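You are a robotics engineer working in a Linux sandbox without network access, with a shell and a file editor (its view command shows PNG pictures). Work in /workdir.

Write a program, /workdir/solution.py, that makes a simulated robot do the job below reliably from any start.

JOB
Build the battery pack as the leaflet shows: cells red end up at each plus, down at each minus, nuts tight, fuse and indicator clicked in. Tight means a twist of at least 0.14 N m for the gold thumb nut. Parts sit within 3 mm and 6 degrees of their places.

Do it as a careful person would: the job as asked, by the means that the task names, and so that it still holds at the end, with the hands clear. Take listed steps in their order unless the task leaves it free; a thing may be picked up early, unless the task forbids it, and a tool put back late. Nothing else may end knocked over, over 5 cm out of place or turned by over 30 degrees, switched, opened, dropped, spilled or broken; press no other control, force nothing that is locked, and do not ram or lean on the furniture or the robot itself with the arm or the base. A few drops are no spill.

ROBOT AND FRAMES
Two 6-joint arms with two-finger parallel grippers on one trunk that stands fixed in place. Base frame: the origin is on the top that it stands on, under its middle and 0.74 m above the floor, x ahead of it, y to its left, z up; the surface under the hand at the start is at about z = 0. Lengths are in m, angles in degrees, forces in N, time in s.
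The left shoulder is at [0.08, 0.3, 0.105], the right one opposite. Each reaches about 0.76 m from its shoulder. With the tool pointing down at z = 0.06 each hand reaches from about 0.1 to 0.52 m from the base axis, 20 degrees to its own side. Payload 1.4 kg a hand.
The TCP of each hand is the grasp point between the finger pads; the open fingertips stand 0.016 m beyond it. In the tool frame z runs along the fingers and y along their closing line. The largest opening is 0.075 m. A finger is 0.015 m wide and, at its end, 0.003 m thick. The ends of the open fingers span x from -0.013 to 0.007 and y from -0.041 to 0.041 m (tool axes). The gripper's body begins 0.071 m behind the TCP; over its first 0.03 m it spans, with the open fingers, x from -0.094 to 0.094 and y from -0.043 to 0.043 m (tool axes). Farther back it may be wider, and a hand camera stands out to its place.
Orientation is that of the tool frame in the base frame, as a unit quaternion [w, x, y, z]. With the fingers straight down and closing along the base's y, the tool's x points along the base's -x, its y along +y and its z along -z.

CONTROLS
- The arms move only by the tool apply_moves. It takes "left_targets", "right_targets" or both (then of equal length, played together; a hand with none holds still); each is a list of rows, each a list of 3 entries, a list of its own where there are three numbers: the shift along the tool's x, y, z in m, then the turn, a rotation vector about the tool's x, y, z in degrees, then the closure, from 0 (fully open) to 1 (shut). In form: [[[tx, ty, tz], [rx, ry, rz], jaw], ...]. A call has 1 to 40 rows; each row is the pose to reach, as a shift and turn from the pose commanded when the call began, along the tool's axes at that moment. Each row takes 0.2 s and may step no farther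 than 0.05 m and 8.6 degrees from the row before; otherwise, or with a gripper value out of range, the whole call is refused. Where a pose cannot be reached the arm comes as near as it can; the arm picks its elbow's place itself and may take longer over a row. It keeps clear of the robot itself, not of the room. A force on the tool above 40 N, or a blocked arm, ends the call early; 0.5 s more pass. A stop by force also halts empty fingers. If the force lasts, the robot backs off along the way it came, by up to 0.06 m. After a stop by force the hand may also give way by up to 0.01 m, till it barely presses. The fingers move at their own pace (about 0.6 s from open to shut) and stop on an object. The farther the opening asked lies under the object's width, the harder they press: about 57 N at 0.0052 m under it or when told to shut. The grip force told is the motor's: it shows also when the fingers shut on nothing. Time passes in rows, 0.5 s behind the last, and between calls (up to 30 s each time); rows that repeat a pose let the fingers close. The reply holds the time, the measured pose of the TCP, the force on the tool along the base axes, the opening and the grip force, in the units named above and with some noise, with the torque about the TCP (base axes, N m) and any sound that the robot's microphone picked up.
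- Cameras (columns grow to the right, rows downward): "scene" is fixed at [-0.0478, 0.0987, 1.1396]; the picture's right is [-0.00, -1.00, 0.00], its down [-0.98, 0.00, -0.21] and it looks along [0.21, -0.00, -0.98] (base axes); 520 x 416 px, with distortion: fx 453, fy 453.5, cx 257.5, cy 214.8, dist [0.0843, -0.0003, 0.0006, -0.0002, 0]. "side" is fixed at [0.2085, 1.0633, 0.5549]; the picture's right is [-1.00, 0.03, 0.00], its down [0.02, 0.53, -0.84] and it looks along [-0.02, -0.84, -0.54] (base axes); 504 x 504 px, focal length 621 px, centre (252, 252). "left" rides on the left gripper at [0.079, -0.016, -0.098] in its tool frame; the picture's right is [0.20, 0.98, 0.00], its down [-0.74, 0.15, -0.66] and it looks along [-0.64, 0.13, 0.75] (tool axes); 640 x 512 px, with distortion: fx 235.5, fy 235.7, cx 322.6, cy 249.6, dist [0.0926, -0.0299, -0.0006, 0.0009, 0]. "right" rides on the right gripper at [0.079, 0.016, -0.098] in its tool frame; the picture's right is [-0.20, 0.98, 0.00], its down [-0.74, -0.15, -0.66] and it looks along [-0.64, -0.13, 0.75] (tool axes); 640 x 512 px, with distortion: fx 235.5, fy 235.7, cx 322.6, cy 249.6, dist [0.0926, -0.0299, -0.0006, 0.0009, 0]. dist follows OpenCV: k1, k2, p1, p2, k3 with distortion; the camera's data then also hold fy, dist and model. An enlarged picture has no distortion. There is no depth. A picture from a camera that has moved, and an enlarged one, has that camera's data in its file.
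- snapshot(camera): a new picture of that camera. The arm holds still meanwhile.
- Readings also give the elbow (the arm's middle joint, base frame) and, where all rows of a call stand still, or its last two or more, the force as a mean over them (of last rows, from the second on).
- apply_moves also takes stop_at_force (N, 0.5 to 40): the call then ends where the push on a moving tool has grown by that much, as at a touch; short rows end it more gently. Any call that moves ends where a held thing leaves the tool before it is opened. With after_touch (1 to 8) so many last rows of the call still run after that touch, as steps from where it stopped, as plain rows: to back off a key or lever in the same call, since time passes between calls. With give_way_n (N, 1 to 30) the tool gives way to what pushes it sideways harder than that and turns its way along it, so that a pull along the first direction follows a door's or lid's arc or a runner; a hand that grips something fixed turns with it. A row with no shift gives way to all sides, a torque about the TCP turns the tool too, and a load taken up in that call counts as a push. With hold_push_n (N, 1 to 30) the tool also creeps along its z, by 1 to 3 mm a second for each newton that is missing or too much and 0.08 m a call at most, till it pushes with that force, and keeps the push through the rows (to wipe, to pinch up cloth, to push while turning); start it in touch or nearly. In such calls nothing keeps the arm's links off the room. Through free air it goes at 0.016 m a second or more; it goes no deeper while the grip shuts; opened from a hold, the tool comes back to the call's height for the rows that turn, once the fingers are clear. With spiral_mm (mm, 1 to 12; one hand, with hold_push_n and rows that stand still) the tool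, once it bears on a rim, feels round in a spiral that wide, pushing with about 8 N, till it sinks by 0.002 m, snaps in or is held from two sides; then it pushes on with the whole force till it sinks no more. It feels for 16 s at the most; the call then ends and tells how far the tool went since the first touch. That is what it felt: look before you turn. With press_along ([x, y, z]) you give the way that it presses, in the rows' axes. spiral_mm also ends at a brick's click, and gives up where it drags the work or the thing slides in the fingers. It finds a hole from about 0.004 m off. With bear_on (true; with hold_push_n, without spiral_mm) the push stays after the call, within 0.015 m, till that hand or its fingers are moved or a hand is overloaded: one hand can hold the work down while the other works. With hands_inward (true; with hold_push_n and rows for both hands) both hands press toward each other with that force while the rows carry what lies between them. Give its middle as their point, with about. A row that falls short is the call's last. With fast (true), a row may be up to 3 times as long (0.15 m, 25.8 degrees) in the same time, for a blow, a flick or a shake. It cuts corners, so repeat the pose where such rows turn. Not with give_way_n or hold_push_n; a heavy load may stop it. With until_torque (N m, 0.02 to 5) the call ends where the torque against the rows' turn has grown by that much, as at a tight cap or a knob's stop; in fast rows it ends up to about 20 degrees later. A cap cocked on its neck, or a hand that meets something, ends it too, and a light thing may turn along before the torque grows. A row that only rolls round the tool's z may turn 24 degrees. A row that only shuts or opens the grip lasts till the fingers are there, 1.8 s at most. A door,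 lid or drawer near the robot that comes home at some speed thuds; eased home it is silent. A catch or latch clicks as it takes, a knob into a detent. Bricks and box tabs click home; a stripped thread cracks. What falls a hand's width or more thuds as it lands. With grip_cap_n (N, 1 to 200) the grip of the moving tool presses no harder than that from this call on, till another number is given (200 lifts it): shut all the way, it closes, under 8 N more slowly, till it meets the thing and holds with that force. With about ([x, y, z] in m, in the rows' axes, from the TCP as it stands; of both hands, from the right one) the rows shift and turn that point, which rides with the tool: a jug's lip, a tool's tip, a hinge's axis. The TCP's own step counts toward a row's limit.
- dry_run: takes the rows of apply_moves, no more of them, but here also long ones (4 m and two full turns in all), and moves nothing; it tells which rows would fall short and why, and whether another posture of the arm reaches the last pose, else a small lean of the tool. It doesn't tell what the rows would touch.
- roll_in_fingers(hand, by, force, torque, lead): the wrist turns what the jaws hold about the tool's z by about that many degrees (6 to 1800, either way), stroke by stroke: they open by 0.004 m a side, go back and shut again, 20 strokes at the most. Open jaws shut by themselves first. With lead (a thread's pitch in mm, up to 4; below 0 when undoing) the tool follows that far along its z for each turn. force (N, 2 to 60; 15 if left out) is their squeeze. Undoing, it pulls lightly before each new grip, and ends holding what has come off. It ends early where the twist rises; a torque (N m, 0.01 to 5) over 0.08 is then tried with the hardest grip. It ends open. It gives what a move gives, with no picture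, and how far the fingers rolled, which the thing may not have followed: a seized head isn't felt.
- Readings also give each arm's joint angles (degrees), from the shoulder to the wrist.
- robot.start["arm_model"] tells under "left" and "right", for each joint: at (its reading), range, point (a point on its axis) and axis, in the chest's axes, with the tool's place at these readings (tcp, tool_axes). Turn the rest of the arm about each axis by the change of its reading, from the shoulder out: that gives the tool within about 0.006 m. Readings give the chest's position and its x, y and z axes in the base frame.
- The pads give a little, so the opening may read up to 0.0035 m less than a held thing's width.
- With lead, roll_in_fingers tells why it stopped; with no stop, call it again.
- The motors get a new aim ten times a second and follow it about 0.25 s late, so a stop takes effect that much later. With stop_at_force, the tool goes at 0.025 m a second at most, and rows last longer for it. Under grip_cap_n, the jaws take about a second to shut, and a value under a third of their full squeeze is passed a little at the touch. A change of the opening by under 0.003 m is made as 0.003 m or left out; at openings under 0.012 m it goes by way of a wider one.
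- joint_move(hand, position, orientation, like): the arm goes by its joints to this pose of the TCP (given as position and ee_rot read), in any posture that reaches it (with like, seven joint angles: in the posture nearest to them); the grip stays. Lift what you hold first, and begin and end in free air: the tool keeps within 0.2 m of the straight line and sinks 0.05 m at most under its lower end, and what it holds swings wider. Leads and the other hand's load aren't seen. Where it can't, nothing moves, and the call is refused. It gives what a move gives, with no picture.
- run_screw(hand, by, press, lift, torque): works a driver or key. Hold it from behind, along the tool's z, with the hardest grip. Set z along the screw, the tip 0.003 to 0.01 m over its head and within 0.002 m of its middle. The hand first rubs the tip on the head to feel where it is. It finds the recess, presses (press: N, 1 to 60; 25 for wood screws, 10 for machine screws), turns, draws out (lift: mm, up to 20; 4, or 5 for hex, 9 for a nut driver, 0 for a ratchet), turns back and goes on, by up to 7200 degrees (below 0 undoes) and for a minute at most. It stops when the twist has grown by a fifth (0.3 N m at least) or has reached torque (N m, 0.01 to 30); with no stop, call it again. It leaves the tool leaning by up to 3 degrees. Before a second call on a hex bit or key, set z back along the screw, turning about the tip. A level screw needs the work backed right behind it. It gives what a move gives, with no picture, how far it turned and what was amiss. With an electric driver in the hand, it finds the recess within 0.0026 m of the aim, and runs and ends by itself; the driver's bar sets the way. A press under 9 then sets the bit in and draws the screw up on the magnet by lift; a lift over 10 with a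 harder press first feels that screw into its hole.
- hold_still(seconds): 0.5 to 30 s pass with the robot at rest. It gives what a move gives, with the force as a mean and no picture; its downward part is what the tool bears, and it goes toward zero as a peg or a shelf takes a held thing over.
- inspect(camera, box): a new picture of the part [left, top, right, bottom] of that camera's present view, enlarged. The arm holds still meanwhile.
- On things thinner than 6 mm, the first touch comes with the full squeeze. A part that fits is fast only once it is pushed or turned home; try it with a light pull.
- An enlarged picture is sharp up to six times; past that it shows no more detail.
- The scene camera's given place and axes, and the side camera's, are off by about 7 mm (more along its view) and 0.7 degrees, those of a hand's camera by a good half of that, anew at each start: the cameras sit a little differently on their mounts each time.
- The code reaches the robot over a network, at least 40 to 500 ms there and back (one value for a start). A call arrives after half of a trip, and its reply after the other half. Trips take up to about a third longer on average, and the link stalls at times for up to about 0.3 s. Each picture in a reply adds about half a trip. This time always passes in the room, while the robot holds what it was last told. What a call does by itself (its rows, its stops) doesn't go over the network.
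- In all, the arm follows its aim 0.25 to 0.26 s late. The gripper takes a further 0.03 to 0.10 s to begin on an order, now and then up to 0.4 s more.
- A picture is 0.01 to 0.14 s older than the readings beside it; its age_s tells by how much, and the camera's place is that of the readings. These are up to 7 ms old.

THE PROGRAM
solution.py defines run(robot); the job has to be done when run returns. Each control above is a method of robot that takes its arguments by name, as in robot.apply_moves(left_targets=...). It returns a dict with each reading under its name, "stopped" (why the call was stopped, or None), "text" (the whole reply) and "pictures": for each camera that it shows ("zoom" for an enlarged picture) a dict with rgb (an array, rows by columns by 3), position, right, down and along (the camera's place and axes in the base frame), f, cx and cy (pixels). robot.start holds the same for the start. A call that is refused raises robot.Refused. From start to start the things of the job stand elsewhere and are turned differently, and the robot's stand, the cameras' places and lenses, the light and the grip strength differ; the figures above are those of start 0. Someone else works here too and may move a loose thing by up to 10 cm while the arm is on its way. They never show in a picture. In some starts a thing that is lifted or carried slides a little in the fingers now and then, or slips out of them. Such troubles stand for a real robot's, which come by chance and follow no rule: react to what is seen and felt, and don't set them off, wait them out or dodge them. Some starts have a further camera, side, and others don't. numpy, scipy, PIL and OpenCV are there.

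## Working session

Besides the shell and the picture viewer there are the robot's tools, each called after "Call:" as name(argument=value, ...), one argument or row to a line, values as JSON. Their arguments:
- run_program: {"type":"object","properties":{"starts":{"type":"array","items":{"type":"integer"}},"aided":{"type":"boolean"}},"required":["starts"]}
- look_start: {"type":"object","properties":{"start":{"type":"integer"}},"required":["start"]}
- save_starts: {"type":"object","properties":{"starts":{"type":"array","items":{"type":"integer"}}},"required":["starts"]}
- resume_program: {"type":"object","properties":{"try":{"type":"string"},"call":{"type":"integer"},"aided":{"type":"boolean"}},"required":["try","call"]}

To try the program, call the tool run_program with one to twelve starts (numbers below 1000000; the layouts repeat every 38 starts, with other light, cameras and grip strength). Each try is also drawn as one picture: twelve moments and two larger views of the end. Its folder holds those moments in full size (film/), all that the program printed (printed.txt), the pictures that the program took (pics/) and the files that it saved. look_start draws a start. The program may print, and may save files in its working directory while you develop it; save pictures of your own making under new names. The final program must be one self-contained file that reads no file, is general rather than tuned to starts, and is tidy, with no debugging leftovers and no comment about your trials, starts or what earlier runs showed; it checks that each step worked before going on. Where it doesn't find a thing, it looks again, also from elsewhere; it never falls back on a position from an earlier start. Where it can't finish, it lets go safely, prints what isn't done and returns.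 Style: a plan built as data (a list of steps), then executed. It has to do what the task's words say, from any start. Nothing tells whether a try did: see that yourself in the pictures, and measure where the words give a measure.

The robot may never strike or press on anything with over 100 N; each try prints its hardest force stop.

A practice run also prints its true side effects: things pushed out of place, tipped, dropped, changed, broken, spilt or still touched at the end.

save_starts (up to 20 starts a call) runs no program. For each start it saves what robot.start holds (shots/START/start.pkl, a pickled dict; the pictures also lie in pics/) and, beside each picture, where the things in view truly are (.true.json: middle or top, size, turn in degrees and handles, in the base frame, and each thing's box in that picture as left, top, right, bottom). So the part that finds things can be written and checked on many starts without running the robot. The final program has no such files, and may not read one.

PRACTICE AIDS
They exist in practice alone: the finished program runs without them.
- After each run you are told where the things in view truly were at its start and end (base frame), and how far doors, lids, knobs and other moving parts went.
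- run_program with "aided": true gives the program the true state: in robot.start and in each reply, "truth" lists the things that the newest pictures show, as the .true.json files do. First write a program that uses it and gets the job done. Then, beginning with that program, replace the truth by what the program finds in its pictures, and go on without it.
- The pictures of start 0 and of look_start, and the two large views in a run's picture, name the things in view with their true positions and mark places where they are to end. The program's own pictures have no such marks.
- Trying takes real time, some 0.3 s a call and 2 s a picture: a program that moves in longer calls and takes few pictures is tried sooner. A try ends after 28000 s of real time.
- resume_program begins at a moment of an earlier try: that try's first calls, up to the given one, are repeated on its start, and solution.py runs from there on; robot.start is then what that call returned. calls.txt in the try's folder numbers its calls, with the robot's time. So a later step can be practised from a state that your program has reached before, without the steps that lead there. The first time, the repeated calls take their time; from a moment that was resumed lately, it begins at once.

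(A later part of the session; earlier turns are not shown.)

Call:
run_program(
  starts=[19,31,3,24,25,30],
)

```text
start 19: the program ran to its end; ended at 2475 s after 1687 calls; force stops 0; side effects: none; picture: runs/041_start19/film.png
truly, at the start (base frame, m): pack base middle [0.215, -0.005, 0.046], turned -87.0 degrees; lithium cell middle [0.231, -0.208, 0.037], turned -78.0 degrees; lithium cell middle [0.242, -0.259, 0.037], turned -78.0 degrees; lithium cell middle [0.253, -0.31, 0.037], turned -78.0 degrees; lithium cell middle [0.284, -0.197, 0.037], turned -78.0 degrees; lithium cell middle [0.295, -0.248, 0.037], turned -78.0 degrees; lithium cell middle [0.306, -0.299, 0.037], turned -78.0 degrees; spacer frame middle [0.263, 0.263, 0.02], turned -92.0 degrees; contact bridge middle [0.333, 0.261, 0.021], turned -92.0 degrees; gold thumb nut middle [0.078, -0.05, 0.007], turned -93.0 degrees; gold thumb nut middle [0.064, -0.175, 0.007], turned 36.0 degrees; plug-in fuse middle [0.074, 0.142, 0.015], turned -55.0 degrees; charge indicator middle [0.145, 0.217, 0.008], turned -99.0 degrees; frame rest middle [0.298, 0.262, 0.008], turned -92.0 degrees; cell block middle [0.268, -0.253, 0.008], turned -78.0 degrees; leaflet middle [0.562, -0.047, 0.133], turned -84.0 degrees
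truly, at the end (base frame, m): pack base middle [0.196, -0.01, 0.046], turned -101.0 degrees; lithium cell middle [0.208, 0.046, 0.04], turned -164.0 degrees; lithium cell middle [0.189, -0.044, 0.04], turned -60.0 degrees; lithium cell middle [0.194, -0.022, 0.04], turned -158.0 degrees; lithium cell middle [0.199, 0.001, 0.04], turned -149.0 degrees; lithium cell middle [0.203, 0.023, 0.04], turned -159.0 degrees; lithium cell middle [0.185, -0.067, 0.041], turned 171.0 degrees; spacer frame middle [0.197, -0.01, 0.052], turned -102.0 degrees; contact bridge middle [0.197, -0.009, 0.078], turned -102.0 degrees; gold thumb nut middle [0.213, 0.07, 0.089], turned 40.0 degrees; gold thumb nut middle [0.18, -0.09, 0.089], turned -29.0 degrees; plug-in fuse middle [0.204, 0.026, 0.088], turned 78.0 degrees; charge indicator middle [0.191, -0.039, 0.087], turned -102.0 degrees; cell block middle [0.268, -0.253, 0.008], turned -78.0 degrees; keypad board middle [0.24, -0.635, 0.027], turned -90.0 degrees; frame rest middle [0.298, 0.262, 0.008], turned -92.0 degrees
nut 2 on its stud: the nut was moved to where it can be gripped
fuse clicked in: the robot itself is in the right arm's way
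fuse clicked in: the fuse does not go in
fuse clicked in: the fuse does not go in
fuse clicked in: the fuse does not go in
fuse clicked in: the fuse does not go in
END calls 1687 t 2474.4 real 3431

start 31: the program ran to its end; ended at 1380 s after 1024 calls; force stops 0; side effects: none; picture: runs/041_start31/film.png
truly, at the start (base frame, m): pack base middle [0.181, 0.008, 0.046], turned -50.0 degrees; lithium cell middle [0.278, -0.162, 0.037], turned -110.0 degrees; lithium cell middle [0.26, -0.211, 0.037], turned -110.0 degrees; lithium cell middle [0.242, -0.26, 0.037], turned -110.0 degrees; lithium cell middle [0.328, -0.181, 0.037], turned -110.0 degrees; lithium cell middle [0.31, -0.23, 0.037], turned -110.0 degrees; lithium cell middle [0.299, -0.353, 0.033], turned -72.0 degrees; spacer frame middle [0.226, 0.261, 0.02], turned -89.0 degrees; contact bridge middle [0.296, 0.262, 0.021], turned -89.0 degrees; gold thumb nut middle [0.171, -0.154, 0.007], turned -72.0 degrees; gold thumb nut middle [0.094, -0.175, 0.007], turned -120.0 degrees; plug-in fuse middle [0.14, 0.357, 0.005], turned -51.0 degrees; charge indicator middle [0.114, 0.157, 0.008], turned -173.0 degrees; cell block middle [0.285, -0.221, 0.008], turned -110.0 degrees; frame rest middle [0.261, 0.261, 0.008], turned -89.0 degrees; leaflet middle [0.5, 0.064, 0.133], turned -90.0 degrees
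truly, at the end (base frame, m): pack base middle [0.181, 0.008, 0.046], turned -50.0 degrees; lithium cell middle [0.144, 0.052, 0.041], turned -18.0 degrees; lithium cell middle [0.203, -0.018, 0.04], turned 89.0 degrees; lithium cell middle [0.218, -0.035, 0.04], turned -83.0 degrees; lithium cell middle [0.158, 0.035, 0.04], turned -16.0 degrees; lithium cell middle [0.188, 0.0, 0.04], turned -124.0 degrees; lithium cell middle [0.173, 0.017, 0.041], turned 8.0 degrees; spacer frame middle [0.181, 0.008, 0.052], turned -50.0 degrees; contact bridge middle [0.181, 0.008, 0.078], turned -50.0 degrees; gold thumb nut middle [0.128, 0.071, 0.089], turned -7.0 degrees; gold thumb nut middle [0.234, -0.054, 0.089], turned -154.0 degrees; plug-in fuse middle [0.158, 0.036, 0.088], turned -50.0 degrees; charge indicator middle [0.201, -0.015, 0.087], turned -50.0 degrees; keypad board middle [0.19, -0.635, 0.027], turned -90.0 degrees; fuse holder middle [0.155, 0.225, 0.005], turned -90.0 degrees; frame rest middle [0.261, 0.261, 0.008], turned -89.0 degrees
cell red end up at plus 3: the right arm was stopped: stopped in row 8 (right hand): the held thing left the tool; the commanded pose is now the measured one
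nut 2 on its stud: the left arm was stopped: row 8 (row 8: the arm would meet the other arm; short by 0.001 m and 6.0 degrees)
fuse clicked in: the left arm was stopped: row 2 (row 2: the arm would meet the robot's body; short by 0.005 m and 0.0 degrees)
fuse clicked in: the fuse was moved to where it can be gripped
indicator clicked in: the indicator was moved to where it can be gripped
END calls 1024 t 1380.3 real 1526

start 3: the program ran to its end; ended at 1282 s after 966 calls; force stops 0; side effects: none; picture: runs/041_start3/film.png
truly, at the start (base frame, m): pack base middle [0.301, 0.452, 0.046], turned -28.0 degrees; lithium cell middle [0.316, 0.317, 0.037], turned -79.0 degrees; lithium cell middle [0.327, 0.266, 0.037], turned -79.0 degrees; lithium cell middle [0.337, 0.215, 0.037], turned -79.0 degrees; lithium cell middle [0.369, 0.327, 0.037], turned -79.0 degrees; lithium cell middle [0.379, 0.276, 0.037], turned -79.0 degrees; lithium cell middle [0.39, 0.225, 0.037], turned -79.0 degrees; spacer frame middle [0.316, 0.742, 0.02], turned -84.0 degrees; contact bridge middle [0.386, 0.75, 0.021], turned -84.0 degrees; gold thumb nut middle [0.224, 0.33, 0.007], turned -104.0 degrees; gold thumb nut middle [0.226, 0.126, 0.007], turned 67.0 degrees; plug-in fuse middle [0.138, 0.683, 0.005], turned 108.0 degrees; charge indicator middle [0.1, 0.603, 0.008], turned -108.0 degrees; cell block middle [0.353, 0.271, 0.008], turned -79.0 degrees; switch plate middle [0.37, -0.185, 0.021], turned -90.0 degrees; plate rest middle [0.33, -0.185, 0.009], turned -90.0 degrees
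truly, at the end (base frame, m): pack base middle [0.301, 0.454, 0.046], turned -30.0 degrees; lithium cell middle [0.251, 0.482, 0.04], turned -63.0 degrees; lithium cell middle [0.332, 0.436, 0.04], turned 26.0 degrees; lithium cell middle [0.312, 0.448, 0.04], turned 156.0 degrees; lithium cell middle [0.292, 0.459, 0.04], turned -108.0 degrees; lithium cell middle [0.272, 0.471, 0.04], turned 64.0 degrees; lithium cell middle [0.351, 0.425, 0.04], turned -99.0 degrees; spacer frame middle [0.302, 0.454, 0.052], turned 150.0 degrees; contact bridge middle [0.301, 0.454, 0.078], turned -30.0 degrees; gold thumb nut middle [0.23, 0.495, 0.089], turned 177.0 degrees; gold thumb nut middle [0.372, 0.413, 0.089], turned 152.0 degrees; plug-in fuse middle [0.27, 0.472, 0.088], turned 150.0 degrees; charge indicator middle [0.327, 0.439, 0.087], turned -30.0 degrees; keypad case middle [0.33, -0.43, 0.011], turned -90.0 degrees; fuse holder middle [0.255, 0.675, 0.005], turned -90.0 degrees; cell block middle [0.353, 0.271, 0.008], turned -79.0 degrees
END calls 966 t 1282.3 real 1575

start 24: the program ran to its end; ended at 1057 s after 925 calls; force stops 0; side effects: none; picture: runs/041_start24/film.png
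truly, at the start (base frame, m): pack base middle [0.296, 0.081, 0.046], turned -35.0 degrees; lithium cell middle [0.162, 0.019, 0.033], turned 161.0 degrees; lithium cell middle [0.308, -0.066, 0.033], turned -37.0 degrees; lithium cell middle [0.338, -0.227, 0.037], turned -90.0 degrees; lithium cell middle [0.474, -0.085, 0.033], turned 151.0 degrees; lithium cell middle [0.392, -0.175, 0.037], turned -90.0 degrees; lithium cell middle [0.507, -0.164, 0.033], turned 59.0 degrees; spacer frame middle [0.346, 0.328, 0.02], turned -78.0 degrees; contact bridge middle [0.414, 0.342, 0.021], turned -78.0 degrees; gold thumb nut middle [0.197, -0.098, 0.007], turned -114.0 degrees; gold thumb nut middle [0.132, -0.138, 0.007], turned -98.0 degrees; plug-in fuse middle [0.238, 0.277, 0.015], turned -99.0 degrees; charge indicator middle [0.2, 0.231, 0.011], turned -9.0 degrees; frame rest middle [0.38, 0.335, 0.008], turned -78.0 degrees; cell block middle [0.365, -0.175, 0.008], turned -90.0 degrees; fuse holder middle [0.234, 0.251, 0.005], turned -99.0 degrees
truly, at the end (base frame, m): pack base middle [0.295, 0.08, 0.046], turned -34.0 degrees; lithium cell middle [0.285, 0.086, 0.04], turned -173.0 degrees; lithium cell middle [0.247, 0.111, 0.04], turned -25.0 degrees; lithium cell middle [0.342, 0.048, 0.04], turned -138.0 degrees; lithium cell middle [0.324, 0.061, 0.04], turned 177.0 degrees; lithium cell middle [0.304, 0.073, 0.04], turned -63.0 degrees; lithium cell middle [0.266, 0.099, 0.04], turned -33.0 degrees; spacer frame middle [0.295, 0.08, 0.052], turned -34.0 degrees; contact bridge middle [0.295, 0.079, 0.078], turned -34.0 degrees; gold thumb nut middle [0.227, 0.126, 0.089], turned 166.0 degrees; gold thumb nut middle [0.363, 0.034, 0.089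], turned 148.0 degrees; plug-in fuse middle [0.265, 0.1, 0.088], turned 146.0 degrees; charge indicator middle [0.32, 0.063, 0.087], turned -34.0 degrees; keypad board middle [0.29, -0.585, 0.027], turned -90.0 degrees; fuse holder middle [0.233, 0.252, 0.005], turned -98.0 degrees; plate rest middle [0.33, -0.585, 0.009], turned -90.0 degrees
END calls 925 t 1056.8 real 1333

start 25: the program ran to its end; ended at 1196 s after 956 calls; force stops 0; side effects: none; picture: runs/041_start25/film.png
truly, at the start (base frame, m): pack base middle [0.293, 0.027, 0.046], turned -97.0 degrees; lithium cell middle [0.319, -0.143, 0.037], turned -104.0 degrees; lithium cell middle [0.307, -0.193, 0.037], turned -104.0 degrees; lithium cell middle [0.295, -0.244, 0.037], turned -104.0 degrees; lithium cell middle [0.372, -0.155, 0.037], turned -104.0 degrees; lithium cell middle [0.359, -0.206, 0.037], turned -104.0 degrees; lithium cell middle [0.347, -0.256, 0.037], turned -104.0 degrees; spacer frame middle [0.349, 0.3, 0.02], turned -105.0 degrees; contact bridge middle [0.417, 0.282, 0.021], turned -105.0 degrees; gold thumb nut middle [0.125, 0.044, 0.007], turned -71.0 degrees; gold thumb nut middle [0.123, -0.105, 0.007], turned 152.0 degrees; plug-in fuse middle [0.136, 0.301, 0.005], turned -74.0 degrees; charge indicator middle [0.191, 0.163, 0.008], turned -157.0 degrees; frame rest middle [0.383, 0.291, 0.008], turned -105.0 degrees; cell block middle [0.333, -0.199, 0.008], turned -104.0 degrees; fuse holder middle [0.255, 0.275, 0.005], turned -90.0 degrees
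truly, at the end (base frame, m): pack base middle [0.294, 0.027, 0.046], turned -98.0 degrees; lithium cell middle [0.301, 0.084, 0.041], turned -67.0 degrees; lithium cell middle [0.29, -0.007, 0.04], turned -81.0 degrees; lithium cell middle [0.292, 0.015, 0.04], turned -113.0 degrees; lithium cell middle [0.296, 0.039, 0.04], turned -82.0 degrees; lithium cell middle [0.298, 0.061, 0.04], turned -99.0 degrees; lithium cell middle [0.286, -0.03, 0.04], turned -130.0 degrees; spacer frame middle [0.294, 0.027, 0.052], turned 82.0 degrees; contact bridge middle [0.293, 0.027, 0.078], turned -98.0 degrees; gold thumb nut middle [0.305, 0.108, 0.089], turned -142.0 degrees; gold thumb nut middle [0.283, -0.054, 0.089], turned 66.0 degrees; plug-in fuse middle [0.298, 0.063, 0.088], turned 82.0 degrees; charge indicator middle [0.289, -0.002, 0.087], turned -98.0 degrees; keypad board middle [0.29, -0.585, 0.027], turned -90.0 degrees; fuse holder middle [0.255, 0.275, 0.005], turned -90.0 degrees; plate rest middle [0.33, -0.585, 0.009], turned -90.0 degrees
fuse clicked in: the fuse was moved to where it can be gripped
fuse clicked in: the base is not where it was
END calls 956 t 1195.7 real 1514

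start 30: the program ran to its end; ended at 1918 s after 1277 calls; force stops 0; side effects: none; picture: runs/041_start30/film.png
truly, at the start (base frame, m): pack base middle [0.33, 0.632, 0.046], turned 3.0 degrees; lithium cell middle [0.419, 0.388, 0.033], turned -126.0 degrees; lithium cell middle [0.374, 0.281, 0.037], turned -86.0 degrees; lithium cell middle [0.378, 0.229, 0.037], turned -86.0 degrees; lithium cell middle [0.425, 0.337, 0.037], turned -86.0 degrees; lithium cell middle [0.428, 0.285, 0.037], turned -86.0 degrees; lithium cell middle [0.432, 0.233, 0.037], turned -86.0 degrees; spacer frame middle [0.341, 0.84, 0.02], turned -84.0 degrees; contact bridge middle [0.411, 0.848, 0.021], turned -84.0 degrees; gold thumb nut middle [0.19, 0.394, 0.007], turned -175.0 degrees; gold thumb nut middle [0.364, 0.399, 0.007], turned -101.0 degrees; plug-in fuse middle [0.195, 0.811, 0.005], turned -81.0 degrees; charge indicator middle [0.125, 0.622, 0.008], turned 131.0 degrees; cell block middle [0.401, 0.283, 0.008], turned -86.0 degrees; keypad case middle [0.33, -0.33, 0.011], turned -90.0 degrees; leaflet middle [0.594, -0.33, 0.133], turned -90.0 degrees
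truly, at the end (base frame, m): pack base middle [0.33, 0.631, 0.046], turned 4.0 degrees; lithium cell middle [0.273, 0.627, 0.041], turned -122.0 degrees; lithium cell middle [0.364, 0.633, 0.04], turned -37.0 degrees; lithium cell middle [0.341, 0.632, 0.041], turned -134.0 degrees; lithium cell middle [0.319, 0.63, 0.041], turned -37.0 degrees; lithium cell middle [0.296, 0.628, 0.041], turned -119.0 degrees; lithium cell middle [0.387, 0.635, 0.04], turned -94.0 degrees; spacer frame middle [0.33, 0.631, 0.052], turned -176.0 degrees; contact bridge middle [0.33, 0.631, 0.078], turned 4.0 degrees; gold thumb nut middle [0.412, 0.636, 0.089], turned -14.0 degrees; gold thumb nut middle [0.248, 0.626, 0.09], turned -21.0 degrees; plug-in fuse middle [0.294, 0.629, 0.088], turned -176.0 degrees; charge indicator middle [0.36, 0.633, 0.087], turned 3.0 degrees; keypad case middle [0.33, -0.33, 0.011], turned -90.0 degrees; switch holder middle [0.395, -0.565, 0.005], turned -90.0 degrees; cell block middle [0.4, 0.28, 0.008], turned -88.0 degrees
fuse clicked in: the fuse does not go in
END calls 1277 t 1917.5 real 2234
```

```bash
cd /workdir; ls; wc -l src/*.py solution.py; grep -n "fuse" runs/041_start19/log.txt | head -60
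```

```text
dev
f0861.jpg
pics
runs
shots
solution.py
src
src_038
start0
view
   195 src/a_geom.py
   374 src/b_sight.py
   184 src/c_parts.py
   170 src/d_belief.py
   159 src/e_arm.py
   245 src/f_bench.py
   197 src/g_eyes.py
   227 src/h_plan.py
   251 src/i_find.py
   208 src/j_work.py
   327 src/k_seat.py
   272 src/l_job.py
  2919 solution.py
  5728 total
10:c28 t22   find fuse orange scene 0.63@0.07,0.14 0.62@0.07,0.14 0.62@0.07,0.14 0.62@0.07,0.14
11:c28 t22   find fuse holder dark scene 1.00@0.08,0.12 1.00@0.08,0.12 1.00@0.08,0.12 0.00@0.17,-0.41
13:c28 t22   found ['leaflet', 'base', 'bridge', 'spacer', 'cell tray', 'cell', 'cell', 'cell', 'cell', 'cell', 'cell', 'indicator', 'fuse holder', 'nut', 'nut'] missing ['fuse']
14:c37 t22   find fuse orange left 0.58@0.26,-0.55 0.48@0.29,-0.55 0.48@0.26,-0.51 0.46@0.26,-0.51
15:c37 t22   found [] missing ['fuse']
16:c46 t22   find fuse orange right 0.55@0.06,0.22 0.54@0.06,0.22 0.35@0.07,0.25 0.34@0.07,0.25
17:c46 t22   found [] missing ['fuse']
18:c55 t22   find fuse orange side 0.00@0.32,0.30 0.00@0.33,0.21 0.00@0.32,0.36 0.00@0.32,0.31
19:c55 t22   found [] missing ['fuse']
20:c68 t72   find fuse orange scene 0.83@0.07,0.14 0.83@0.07,0.14 0.78@0.07,0.14 0.78@0.07,0.14
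21:c68 t72   found ['fuse'] missing []
446:c901 t1450 STEP 11 fuse clicked in real 1688
447:c904 t1453   find fuse orange left 0.99@0.07,0.14 0.97@0.07,0.14 0.89@0.07,0.14 0.57@0.07,0.14
448:c904 t1453   found ['fuse'] missing []
449:c904 t1453   plan fuse [ 70.15 139.28   5.13] R-40@18 1.6 1s
451:c907 t1458 >>> fuse clicked in: the robot itself is in the right arm's way
452:c911 t1465   plan fuse [ 70.15 139.28   5.13] L+0@13 2.1 1s
457:c925 t1486   plan fuse [ 70.37 143.57  35.51] L-2@12 1.7 0s
578:c1068 t1670 >>> fuse clicked in: the fuse does not go in
579:c1071 t1674   plan fuse [194.49  27.65  97.05] L-3@12 2.2 0s
689:c1198 t1840 >>> fuse clicked in: the fuse does not go in
690:c1201 t1844   plan fuse [195.73  25.67  95.15] L-2@13 1.5 0s
822:c1342 t2027 >>> fuse clicked in: the fuse does not go in
823:c1345 t2031   plan fuse [198.04  21.58  94.93] L-2@13 1.8 0s
971:c1505 t2229 >>> fuse clicked in: the fuse does not go in
972:c1508 t2233   plan fuse [201.18  15.86  96.28] L-2@13 1.9 0s
1060:c1616 t2369 >>> done: fuse clicked in
```

```bash
cd /workdir; cat src/k_seat.py
```

```text
from j_work import *

# ------------------------------------------- seating, pressing and screwing

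PITCH = 0.001
TIGHT_TWIST = 0.2
RUNNING_GRIP = 15
NEARLY_DOWN, DOWN_AT_MOST = 0.0015, 0.0024


def tight(twists):
    return len(twists) >= 3 and min(twists[-3:]) > TIGHT_TWIST


def clicked(reply):
    return any(word in str(reply.get("heard")) for word in ("snap", "click"))


class Seating:
    """One part on its way into its seat."""

    def __init__(self, hands, step, thing, arm):
        self.hands, self.bench, self.step, self.thing, self.arm = hands, hands.bench, step, thing, arm
        self.on = self.bench.all_of(step.on)[0]
        self.seat = step.seat
        self.seer, self.clicked = arm, False
        corners = thing.shape.corners
        self.bottom = corners[(corners @ step.seat[2, :3]).argsort()[:24]]

    def tool(self, height):
        return raised(self.on.pose @ self.seat, height) @ inv(self.thing.T)

    def height(self):
        return (inv(self.on.pose) @ self.thing.pose)[2, 3] - self.seat[2, 3]

    def astray(self, wander=np.zeros(3)):
        """How far the part's foot is to the side of its way in."""
        miss = carry(self.thing.pose, self.bottom) - carry(self.on.pose @ self.seat, self.bottom) - wander
        return np.linalg.norm(miss[:, :2], axis=1).max()

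    def doubt(self):
        """How unsure it is where the part's foot is, seen from above."""
        frame = self.on.frame().inverse() @ self.thing.frame()
        A = frame.T[:2, :3] @ adjoint(pose(-self.bottom.mean(0)))[:3]
        return math.sqrt(np.linalg.eigvalsh(A @ self.bench.belief.spread(frame) @ A.T)[-1])

    def look(self, arm, wide=False, untouched=False):
        """Measure the part and the pack in one picture."""
        pack = [thing for thing in self.bench.pack() if thing is not self.thing]
        points = corners_of([self.thing])
        points = corners_of(pack + [self.thing]) if wide else box_round(np.vstack([points, points - self.height() * Z]), 0.025)
        part, base = self.hands.look(arm, [self.thing] + pack, points, [self.thing] * untouched)[:2]
        if wide and base == MISSING:
            self.bench.lose(pack[0])
            raise Trouble("the base is not where it was")
        return part

    def look_from_aside(self):
        other = self.bench.other(self.arm)
        if self.seer is self.arm and self.hands.visit(other, [self.thing, self.on], [self.arm.camera.pose[:3, 3]]):
            self.seer = other
            self.look(other, wide=True, untouched=True)
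            self.look(other, untouched=True)

    def line_up(self, twin):
        """Bring the part over its seat, and measure both."""
        arm, clear = self.arm, self.step.clear
        self.seat = self.step.seat @ twin
        self.hands.park(self.bench.other(arm))
        self.hands.go(arm, self.tool(clear))
        self.thing.bound_for = self.step
        self.hands.check_held(arm)
        self.look(arm, wide=True)
        if self.thing.shape.radius > LARGE:
            arm.glide(self.tool(clear + 0.004) @ pose((0, 0.035 * np.sign(arm.camera.T[1, 3]), 0)), 0.01)
            self.look(arm, wide=True)
        if arm.chain.room(arm.readings_for(np.array([self.tool(clear), self.tool(0)]))).min() < 0.3:
            raise Moved(f"the {self.thing.kind.name} has shifted in the fingers")
        arm.glide(self.tool(clear), 0.006)
        arm.settle(self.tool(clear), carry(self.thing.T, self.bottom), within=0.001, tries=3)

    def enter(self, wander):
        """Creep down to the seat's mouth and on, steering sideways; True if the part goes in."""
        arm, mouth = self.arm, self.step.mouth
        aim = self.height()
        for _ in range(16):
            above = self.height() - mouth
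            if above < -0.002 or aim < mouth - 0.008:
                break
            aim -= 0.0006 if 0.0005 < above < 0.004 and self.astray(wander) > self.step.play else 0.003
            arm.steer(shifted(self.tool(self.height()), wander), shifted(self.tool(aim), wander))
            self.note("creep", self.height(), self.astray())
        return self.height() < mouth - 0.0015

    def lower(self):
        """Let the part down as far as it goes freely."""
        step = self.step
        for beyond in (0.004, 0.009):
            if self.height() > step.let_go + 0.001:
                self.arm.glide(self.tool(step.let_go - beyond), 0.003)
                self.note("down", self.height(), self.astray())

    def insert(self, twin):
        """Line the held part up and lower it in; on a miss, lift it, look again and try a little aside."""
        arm, step = self.arm, self.step
        self.line_up(twin)
        over, wander = min(step.mouth + 0.008, step.clear), np.zeros(3)
        try:
            for attempt in range(8):
                arm.glide(self.tool(over), 0.005)
                arm.settle(self.tool(over), carry(self.thing.T, self.bottom), within=0.0008, tries=2)
                self.hands.check_grip(arm)
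                self.look(arm)
                self.note("doubt", self.height(), self.doubt())
                if attempt >= 2 or self.doubt() > step.play / 2:
                    self.look_from_aside()
                if self.enter(wander):
                    self.lower()
                elif step.kind in (FUSE, INDICATOR):
                    arm.bear_down(self.tool(self.height() - 0.001), self.thing.T[:3, 3], 5)
                self.look(self.seer)
                self.note("seen", self.height(), self.astray())
                if self.height() < step.let_go + step.spare:
                    return
                wander = np.r_[self.bench.rng.normal(0, 0.0002 * attempt, 2), 0]
            raise Trouble(f"the {self.thing.kind.name} does not go in")
        except Trouble:
            if arm.held:
                arm.glide(raised(arm.pose, step.clear - self.height()), 0.005)
            raise

    def press(self, tool, point, forces):
        """Press harder and harder till the click is heard; tool(sunk) is the tool's pose for the part so far down."""
        arm, start, extra = self.arm, self.arm.pose[2, 3], 0.0
        arm.trim = np.zeros(6)
        for force in forces:
            sunk = start - arm.pose[2, 3]
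            try:
                arm.bear_down(tool(sunk + 0.001), point, force + extra)
            except Trouble:
                return
            finally:
                self.clicked = clicked(arm.reply)
            extra = float(np.clip(extra + 0.6 * (force - arm.force[2]), -4, 4))
            self.note("press", start - arm.pose[2, 3], force / 1000)
            if self.clicked or start - arm.pose[2, 3] > 0.009:
                break
        arm.bear_down(tool(start - arm.pose[2, 3]), point, 0)

    def press_held(self):
        height = self.height()
        self.press(lambda sunk: self.tool(height - sunk), self.thing.T[:3, 3], (6, 10, 13, 16, 19, 22))

    def press_on_top(self):
        """Press the part home with the shut fingertips."""
        bench, thing = self.bench, self.thing
        options = []
        for arm, yaw, tilt in itertools.product(bench.arms, range(0, 360, 45), (0, 15, -15, 30, -30, 45, -45)):
            tip = np.array([1.0 if tilt == 0 else 6.5 if tilt < 0 else -4.5, 0, 16.4]) * MM
            tool = thing.pose @ pose((0, 0, thing.shape.corners[:, 2].max()), rot(Z, yaw) @ rot(Y, tilt) @ DOWN) @ pose(-tip)
            q = arm.readings_for(np.array([raised(tool, -0.005), raised(tool, 0.02)]))
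            if arm.chain.room(q).min() > JOINT_ROOM:
                pressing = q[:1] + arm.lean(q[0], tip, 24)
                cost = strain(arm.chain.room(q).min()) + crowding(bench.room(arm, q, 0, bench.obstacles([thing])).min())
                cost += 8 * (min(arm.chain.room(pressing)[0], bench.self_room(arm, pressing, hand_skin(arm.side, 0)[0])[0]) < 0)
                options.append((cost + abs(tilt) / 15, arm, inv(thing.pose) @ tool, tip))
        cost, arm, touch, tip = min(options, key=lambda option: option[0], default=(np.inf,) * 4)
        if np.isinf(cost):
            raise Trouble(f"no hand can press on the {thing.kind.name}")
        self.arm = self.seer = arm
        self.hands.park(bench.other(arm))
        self.hands.go(arm, raised(thing.pose @ touch, 0.02), 0.03)
        self.look(arm)
        arm.set_jaws(0)
        tool = thing.pose @ touch
        arm.glide(raised(tool, 0.005), 0.004)
        arm.settle(raised(tool, 0.005), [tip], within=0.0008, tries=3)
        arm.glide(raised(tool, -0.002), 0.002)
        height = arm.pose[2, 3] - tool[2, 3]
        self.press(lambda sunk: raised(tool, height - sunk), tip, (6, 12, 16, 20, 24, 28))
        arm.glide(raised(arm.pose, 0.025), 0.006)
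        arm.set_jaws(0.04)
        self.expect(0 if self.clicked else self.height())

    def expect(self, height):
        aside = 0.15 if self.thing.kind is NUT else 0.4
        spread = spread_of((aside, aside, 0.5 if self.clicked else 1.0), (0.4, 0.4, 0.01 if self.thing.kind.round else 0.3))
        self.thing.reset(raised(self.seat, height), spread, self.on)
        self.thing.step = self.step

    def leave(self, height=0.0):
        """Let the part go and rise clear of it."""
        self.hands.release(self.arm, self.on)
        self.expect(height)
        self.arm.glide(raised(self.arm.pose, 0.028), 0.006)

    def confirm(self):
        """Make sure that the part is to be seen at its seat."""
        found = self.look(self.seer)
        for arm in (self.arm, self.bench.other(self.arm)):
            if found != SEEN and self.hands.visit(arm, [self.thing]):
                found = self.look(arm)
        if found == MISSING:
            self.bench.lose(self.thing)
            raise Trouble(f"the {self.thing.kind.name} is not in its seat")
        self.note("home", self.height(), self.astray())


class Screwing:
    """Turns a nut on its stud, stroke by stroke."""

    def __init__(self, hands, nut):
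        self.hands, self.bench, self.nut = hands, hands.bench, nut
        self.arm = self.grasp = self.first = self.last = None

    def height(self):
        return self.nut.T[2, 3] - self.nut.step.seat[2, 3]

    def sweep(self, arm, grasp):
        """The angles between which an arm can turn the nut with a grasp, the greater first."""
        angles = np.arange(-360, 360, 6.0)
        q = arm.readings_for(raised(self.nut.pose @ spin(Z, angles) @ grasp, np.array([0, 0.025])[:, None, None]))
        free = (arm.chain.room(q).min(0) > 3) & np.r_[True, np.abs(np.diff(q[0], axis=0)).max(1) < 30]
        if free.any():
            free[free] = self.bench.room(arm, q[0][free], 36, self.bench.obstacles([self.nut])) > 0.0005
        labels, count = ndimage.label(free)
        runs = [angles[labels == k + 1] for k in range(count)]
        return [(run[-1], run[0]) for run in runs]

    def turn(self, start, end, rise, step=16, **options):
        """Swing the tool round the stud, so far above the grasp; gives the angle reached, less if the fingers slip off."""
        angles = np.linspace(start, end, math.ceil(abs(end - start) / step) + 1)[1:]
        try:
            self.arm.follow([self.arm.aim_for(self.tool(a, rise)) for a in angles], **options)
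        except Slipped:
            return min(np.linspace(start, end, 60)[:-1], key=lambda a: gap(self.tool(a, rise), self.arm.pose)[1])
        return end

    def tool(self, turned_to, rise):
        return raised(self.nut.pose @ spin(Z, turned_to) @ self.grasp, rise)

    def catch_thread(self, arm, grasp):
        """With the grip that set the nut on, turn it back a little and then on."""
        self.arm, self.grasp = arm, grasp
        for first, last in self.sweep(arm, grasp):
            if last <= 0 <= first:
                arm.trim = np.zeros(6)
                if self.turn(0, first, -0.004, fast=True) == first:
                    self.turn(first, last, -0.004, fast=True)

    def come_to(self):
        """Choose the hand and the grasp with the longest stroke, and set the open fingers round the nut."""
        options = [((first - last) * (1 - 0.12 * grip.cost), arm, grip.T, first, last) for arm in self.bench.arms
                   for grip in NUT.grips if grip.T[2, 2] < -0.6 for first, last in self.sweep(arm, grip.T)]
        merit, self.arm, self.grasp, self.first, self.last = max(options, key=lambda option: option[0], default=(0,) * 5)
        if merit < 20:
            raise Trouble("no hand can turn the nut")
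        self.hands.park(self.bench.other(self.arm))
        self.hands.go(self.arm, self.tool(self.first, 0.025), 0.036)
        found = self.look(0.04)
        if SEEN not in found[1:]:
            self.bench.lose(self.nut.parent)
            raise Trouble("the pack is not where it was")
        self.arm.glide(self.tool(self.first, 0.016), 0.005)
        if self.look(0.01)[-1] == found[-1] == MISSING:
            self.bench.lose(self.nut)
            raise Trouble("the nut is not on its stud")
        self.arm.glide(self.tool(self.first, 0.002), 0.005)

    def look(self, margin):
        things = [self.nut.parent] + self.bench.all_of(BRIDGE) + [self.nut]
        return self.hands.look(self.arm, things, box_round(corners_of([self.nut]), margin))

    def stroke(self, most, tighten):
        """Grip, turn by so many degrees at most, let go and swing back, looking from both ends; gives the twists felt."""
        arm, at, to, twists = self.arm, self.first, self.first, []
        end = max(self.last, self.first - most)
        arm.settle(self.tool(at, 0), within=0.001, tries=2)
        arm.set_jaws(0, grip_cap_n=200 if tighten else RUNNING_GRIP)
        if abs(arm.width - NUT.grips[0].width) > 0.004:
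            raise Trouble(f"the fingers shut to {in_mm(arm.width)} mm on the nut")
        arm.trim = np.zeros(6)
        while at == to > end and not tight(twists):
            to = max(at - (8 if twists and twists[-1] > 0.11 else 24), end) if tighten else end
            at = self.turn(at, to, -0.003, 8 if tighten else 16, fast=not tighten)
            twists.append(arm.torque @ arm.pose[:3, 2] / arm.pose[2, 2])
        arm.set_jaws(0.036)
        self.nut.T = raised(self.nut.T, -PITCH * (self.first - at) / 360)
        self.nut.loosen(spread_of((0.02, 0.02, 0.15), (0.05, 0.05, 0.01)))
        if tighten:
            A = adjoint(self.nut.T)
            self.nut.parent.loosen(A @ spread_of((1, 1, 0.01), (0.01, 0.01, 1.5)) @ A.T)
        self.look(0.02 if tighten else 0.008)
        self.turn(at, self.first, 0.002, 22, fast=True)
        self.look(0.02 if tighten else 0.008)
        self.note(self.first - at, twists)
        return twists

    def run_down(self):
        """Turn the nut lightly till it is nearly down, or sinks no more."""
        self.come_to()
        heights, span = [self.height()], math.ceil(600 / (self.first - self.last))
        while heights[-1] > NEARLY_DOWN + 0.0002 and not (len(heights) > span and heights[-1 - span] - heights[-1] < 0.0003):
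            self.stroke((heights[-1] - NEARLY_DOWN) / PITCH * 360, tighten=False)
            heights.append(self.height())
        self.rise()
        if heights[-1] > DOWN_AT_MOST:
            raise Trouble("the nut does not run down")

    def tighten(self):
        """Give the nut up to two thirds of a turn with the full grip; True if the twist stays high and the nut is down."""
        self.come_to()
        twists = []
        for done in np.arange(0, 200, self.first - self.last):
            if not tight(twists):
                twists += self.stroke(240 - done, tighten=True)
        self.rise()
        return tight(twists) and self.height() < DOWN_AT_MOST

    def rise(self):
        self.arm.glide(raised(self.arm.pose, 0.025), 0.006)

    def note(self, *_):
        pass


Seating.note = Screwing.note
```

```bash
cd /workdir; cat src/l_job.py
```

```text
from k_seat import *

# ----------------------------------------------------------------- the plan

class Step:
    """One line of the plan: an action on the part of a kind whose seat is a pose on another part.

    Heights over the seat (mm): clear of the pack, the mouth where the part enters, and where it may be let go,
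    give or take the spare. play is how far it may be to the side and still enter."""

    def __init__(self, text, action, kind, on, seat, clear=0, mouth=0, let_go=0, spare=2.5, play=1.0):
        self.text, self.action, self.kind, self.on, self.seat = text, action, kind, on, seat
        self.clear, self.mouth, self.let_go, self.spare, self.play = (v * MM for v in (clear, mouth, let_go, spare, play))


def make_plan():
    cell = dict(clear=73, mouth=14, let_go=2, play=1.2)
    nut_height = PLATE_TOP + CELL_LENGTH + BRIDGE_HEIGHT
    plan = [Step(f"cell red end up at plus {k + 1}", "seat", CELL, BASE, at(x, 0, PLATE_TOP), **cell)
            for k, x in enumerate(POCKETS[::2])]
    plan += [Step(f"cell red end down at minus {k + 1}", "seat", CELL, BASE, at(x, 0, PLATE_TOP + CELL_LENGTH, rot(X, 180)), **cell)
             for k, x in enumerate(POCKETS[1::2])]
    plan += [Step("spacer over the cells", "seat", SPACER, BASE, at(0, 0, POST_TOP), 54, 44, 1, play=0.8),
             Step("bridge on the cells", "seat", BRIDGE, BASE, at(0, 0, PLATE_TOP + CELL_LENGTH), 30, 19, 1, play=0.8)]
    plan += [Step(f"nut {k + 1} on its stud", "screw_on", NUT, BASE, at(STUDS[k], 0, nut_height), 21, 9, 5.5, 2.0, 0.8) for k in (0, 1)]
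    plan += [Step("both nuts tight", "tighten", NUT, BASE, None),
             Step("fuse clicked in", "click_in", FUSE, BRIDGE, at(FUSE_X, 0, BRIDGE_HEIGHT - FUSE_PINS), 19, 7, 4, 1.6, 0.5),
             Step("indicator clicked in", "click_in", INDICATOR, BRIDGE, at(INDICATOR_X, 0, BRIDGE_HEIGHT - INDICATOR_PLUG),
                  19, 6, 3.5, 1.4, 0.6)]
    return plan


OUTLOOKS = (-60, 45, -10, 85, -100, 20, -35)
TRIES = 8


class Job:
    """Carries the steps out, and recovers from what goes wrong."""

    def __init__(self, robot):
        self.robot = robot
        self.bench = Bench(robot)
        self.eyes = Eyes(self.bench)
        self.finder, self.hands = Finder(self.bench, self.eyes), Hands(self.bench, self.eyes)
        self.mapped = self.oriented = False

    def swing_to(self, angle):
        for arm in self.bench.arms:
            q = np.r_[angle, PARKED[1:]]
            if np.abs(arm.q - q).max() > 6 and (angle == PARKED[0] or self.bench.own_room(arm, q, arm.opening)[0] > 0):
                self.bench.travel(arm, q)

    def survey(self):
        """Look over the bench with the arms here and there, till nothing is missing."""
        bench, eyes, finder = self.bench, self.eyes, self.finder
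        views, first = [], []
        if not self.mapped:
            first = [copy.copy(eyes.lenses["scene"])]
            first[0].name, first[0].arms = "scene", finder.arms_in("scene")
        for k, angle in enumerate(OUTLOOKS):
            self.swing_to(angle)
            views.append(finder.prepared(eyes.panorama("scene")))
            if k == 0 and self.mapped:
                self.recheck(views[0])
            if k or self.mapped:
                finder.search(views[-2:] if bench.all_of(BASE) else views)
            for name in eyes.cameras:
                if k and name != "scene" and finder.missing():
                    finder.search([finder.prepared(eyes.panorama(name))])
            if not any(kind.grips or kind is BASE or k < 2 and not self.mapped for kind in finder.missing()):
                break
        wanting = [kind.name for kind in finder.missing() if kind not in FIXTURES]
        if bench.all_of(BASE) and not self.mapped:
            finder.map_clutter(views + first)
            self.mapped = finder.disturbed = True
        if wanting:
            finder.mirages.clear()
            print("not found:", ", ".join(wanting))

    def recheck(self, view):
        """Forget the loose things that a view shows to have gone."""
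        for thing in list(self.bench.things):
            if thing.parent is None and thing.kind not in FIXTURES:
                fit = self.eyes.fit(view, thing, doubts_about(thing)[0])
                if fit.count >= 25 and fit.score < 0.45:
                    self.bench.lose(thing)

    def get_bearings(self):
        """Let each arm learn its faults from two views of the base, or of what is nearer to it."""
        bench = self.bench
        for arm in bench.arms:
            self.hands.park(bench.other(arm))
            marks = [thing for thing in bench.things if thing.kind in (BASE, TRAY, SPACER)]
            mark = min(marks, key=lambda thing: np.linalg.norm(thing.pose[:3, 3] - arm.chain.foot) - 0.25 * (thing.kind is BASE))
            places, checked = [], False
            for _ in range(2):
                if self.hands.visit(arm, [mark], places):
                    places.append(arm.camera.pose[:3, 3])
                    checked = checked or self.eyes.check_fingers(arm)
                    if self.hands.look(arm, [mark])[0] == MISSING and mark.kind is BASE:
                        bench.lose(mark)
                        raise Trouble("the base is not where it was")
        self.oriented = True

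    def examine(self, thing):
        """See from close by how a part lies."""
        bench = self.bench
        for arm in sorted(bench.arms, key=lambda arm: np.linalg.norm(thing.pose[:3, 3] - arm.chain.foot)):
            self.hands.park(bench.other(arm))
            if self.hands.visit(arm, [thing]):
                view = self.finder.prepared(self.eyes.close_up(arm.side, corners_of([thing]), 0.05))
                fit = self.eyes.fit(view, thing, doubts_about(thing)[1])
                bench.lose(thing)
                if thing not in self.finder.search([view]):
                    if fit.score < FINE_FIT or fit.count < 25:
                        self.finder.mirages.append((thing.kind, thing.pose))
                        raise Trouble(f"the {thing.kind.name} is not where it was")
                    self.finder.take_in(thing.kind, view, fit)
                break
        thing.examined = True

    def look_in_seat(self, step):
        """See whether a part that was lost over its seat has got into it."""
        bench = self.bench
        thing = bench.add(step.kind, pose(), np.eye(6))
        thing.reset(raised(step.seat, step.let_go / 2), spread_of((0.6, 0.6, 2.5), (1, 1, 0.3)), bench.all_of(step.on)[0])
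        found = HIDDEN
        for arm in bench.arms:
            self.hands.park(bench.other(arm))
            if found == HIDDEN and self.hands.visit(arm, [thing, thing.parent]):
                found = self.hands.look(arm, bench.pack() + [thing], box_round(corners_of([thing]), 0.03), [thing])[-1]
        if found == SEEN:
            thing.step = thing.bound_for = step
        else:
            bench.lose(thing)

    def take_stock(self, step):
        """Make sure that the base and the parts for a step are known, and that the arms have their bearings."""
        bench = self.bench
        for thing in list(bench.lost):
            bound_for, thing.bound_for = thing.bound_for, None
            if bound_for and bench.all_of(bound_for.on) and not self.fitted_by(bound_for):
                self.look_in_seat(bound_for)
        if any(kind in (BASE, step.kind) for kind in self.finder.missing()) or bench.lost or not self.mapped:
            self.survey()
        if not bench.all_of(BASE):
            raise Trouble("the base is not to be found")
        if not self.oriented:
            self.get_bearings()

    def loose(self, kind):
        """The parts of a kind that are still to be fitted: one in hand, else first those most in the way."""
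        bench = self.bench
        things = [thing for thing in bench.all_of(kind) if not thing.step]
        if not things:
            raise Trouble(f"no {kind.name} is to be found")
        base = bench.all_of(BASE)[0]
        return [thing for thing in things if thing.parent] or sorted(
            things, key=lambda thing: gap(thing.pose, base.pose)[0] + 0.15 * self.finder.over(TRAY, thing.pose[:3, 3]))

    def fitted_by(self, step):
        return next((thing for thing in self.bench.all_of(step.kind) if thing.step and np.allclose(thing.step.seat, step.seat)), None)

    def bring_in(self, step):
        """Fetch a part and lower it into its seat, still held."""
        things = self.loose(step.kind)
        if not things[0].examined and not things[0].parent:
            self.examine(things[0])
        hold, thing = self.hands.fetch(things, self.bench.all_of(step.on)[0].pose @ step.seat, step.clear)
        seating = Seating(self.hands, step, thing, hold.arm)
        seating.insert(hold.twin)
        return seating

    def seat(self, step):
        if not self.fitted_by(step):
            seating = self.bring_in(step)
            seating.leave()
            seating.confirm()
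        thing = self.fitted_by(step)
        if abs(thing.T[2, 3] - step.seat[2, 3]) > 0.003:
            thing.attach(None)
            thing.step = None
            raise Trouble(f"the {thing.kind.name} sits too high")

    def screw_on(self, step):
        if not self.fitted_by(step):
            seating = self.bring_in(step)
            arm, nut, grasp = seating.arm, seating.thing, inv(seating.thing.T)
            seating.expect(seating.height())
            arm.held = None
            Screwing(self.hands, nut).catch_thread(arm, grasp)
            arm.set_jaws(0.036)
            arm.glide(raised(arm.pose, 0.025), 0.006)
            seating.confirm()
        Screwing(self.hands, self.fitted_by(step)).run_down()

    def tighten(self, step):
        """Tighten the nuts by turns, so that the bridge stays level, till neither gives."""
        nuts, firm = [nut for nut in self.bench.all_of(step.kind) if nut.step], []
        if len(nuts) < 2:
            raise Trouble("a nut is not on its stud")
        for nut in nuts[::-1] * 10:
            firm.append(Screwing(self.hands, nut).tighten())
            if firm[-2:] == [True, True]:
                return
        raise Trouble("the nuts do not come tight")

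    def click_in(self, step):
        thing = self.fitted_by(step)
        if thing:
            seating = Seating(self.hands, step, thing, self.bench.arms[0])
            seating.seat = step.seat @ min(thing.kind.twins, key=lambda twin: gap(step.seat @ twin, thing.T)[1])
            seating.press_on_top()
        else:
            seating = self.bring_in(step)
            seating.press_held()
            seating.leave(0 if seating.clicked else 0.002)
        seating.confirm()
        if seating.height() > (0.0022 if seating.clicked else 0.0008) or not (seating.clicked or thing):
            raise Trouble(f"the {step.kind.name} has not clicked in")

    def recover(self):
        """Free the hands, see what they still hold, and find what is lost."""
        for arm in self.bench.arms:
            arm.rest()
            if arm.held and arm.width < arm.grip.width - 0.006:
                self.bench.lose(arm.held)
            if not arm.held:
                arm.set_jaws(max(arm.width + 0.012, 0.036) if arm.width < 0.05 else arm.width, grip_cap_n=200)
        for arm in sorted(self.bench.arms, key=lambda arm: bool(arm.held)):
            self.hands.back_off(arm)

    def carry_out(self, step):
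        failure, self.bench.berth = None, BERTHS[0]
        for arm in self.bench.arms:
            arm.barred.clear()
        for _ in range(TRIES):
            try:
                if failure:
                    self.recover()
                self.take_stock(step)
                return getattr(self, step.action)(step)
            except (Trouble, self.robot.Refused) as trouble:
                failure = trouble
                print(f"{step.text}: {trouble}")
        raise Trouble(str(failure))

    def clear_hands(self):
        """Put down what is still held, and take both arms out of the way."""
        self.recover()
        for arm in self.bench.arms:
            if arm.held:
                self.hands.put_away(arm)
        for arm in self.bench.arms:
            self.hands.park(arm)


def run(robot):
    job, steps = Job(robot), make_plan()
    try:
        while steps:
            job.carry_out(steps[0])
            print("done:", steps.pop(0).text)
    except Trouble as trouble:
        print("gave up:", trouble)
    finally:
        if steps:
            print("not done:", "; ".join(step.text for step in steps))
        try:
            job.clear_hands()
        except (Trouble, robot.Refused) as trouble:
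            print("the hands could not be cleared:", trouble)
```

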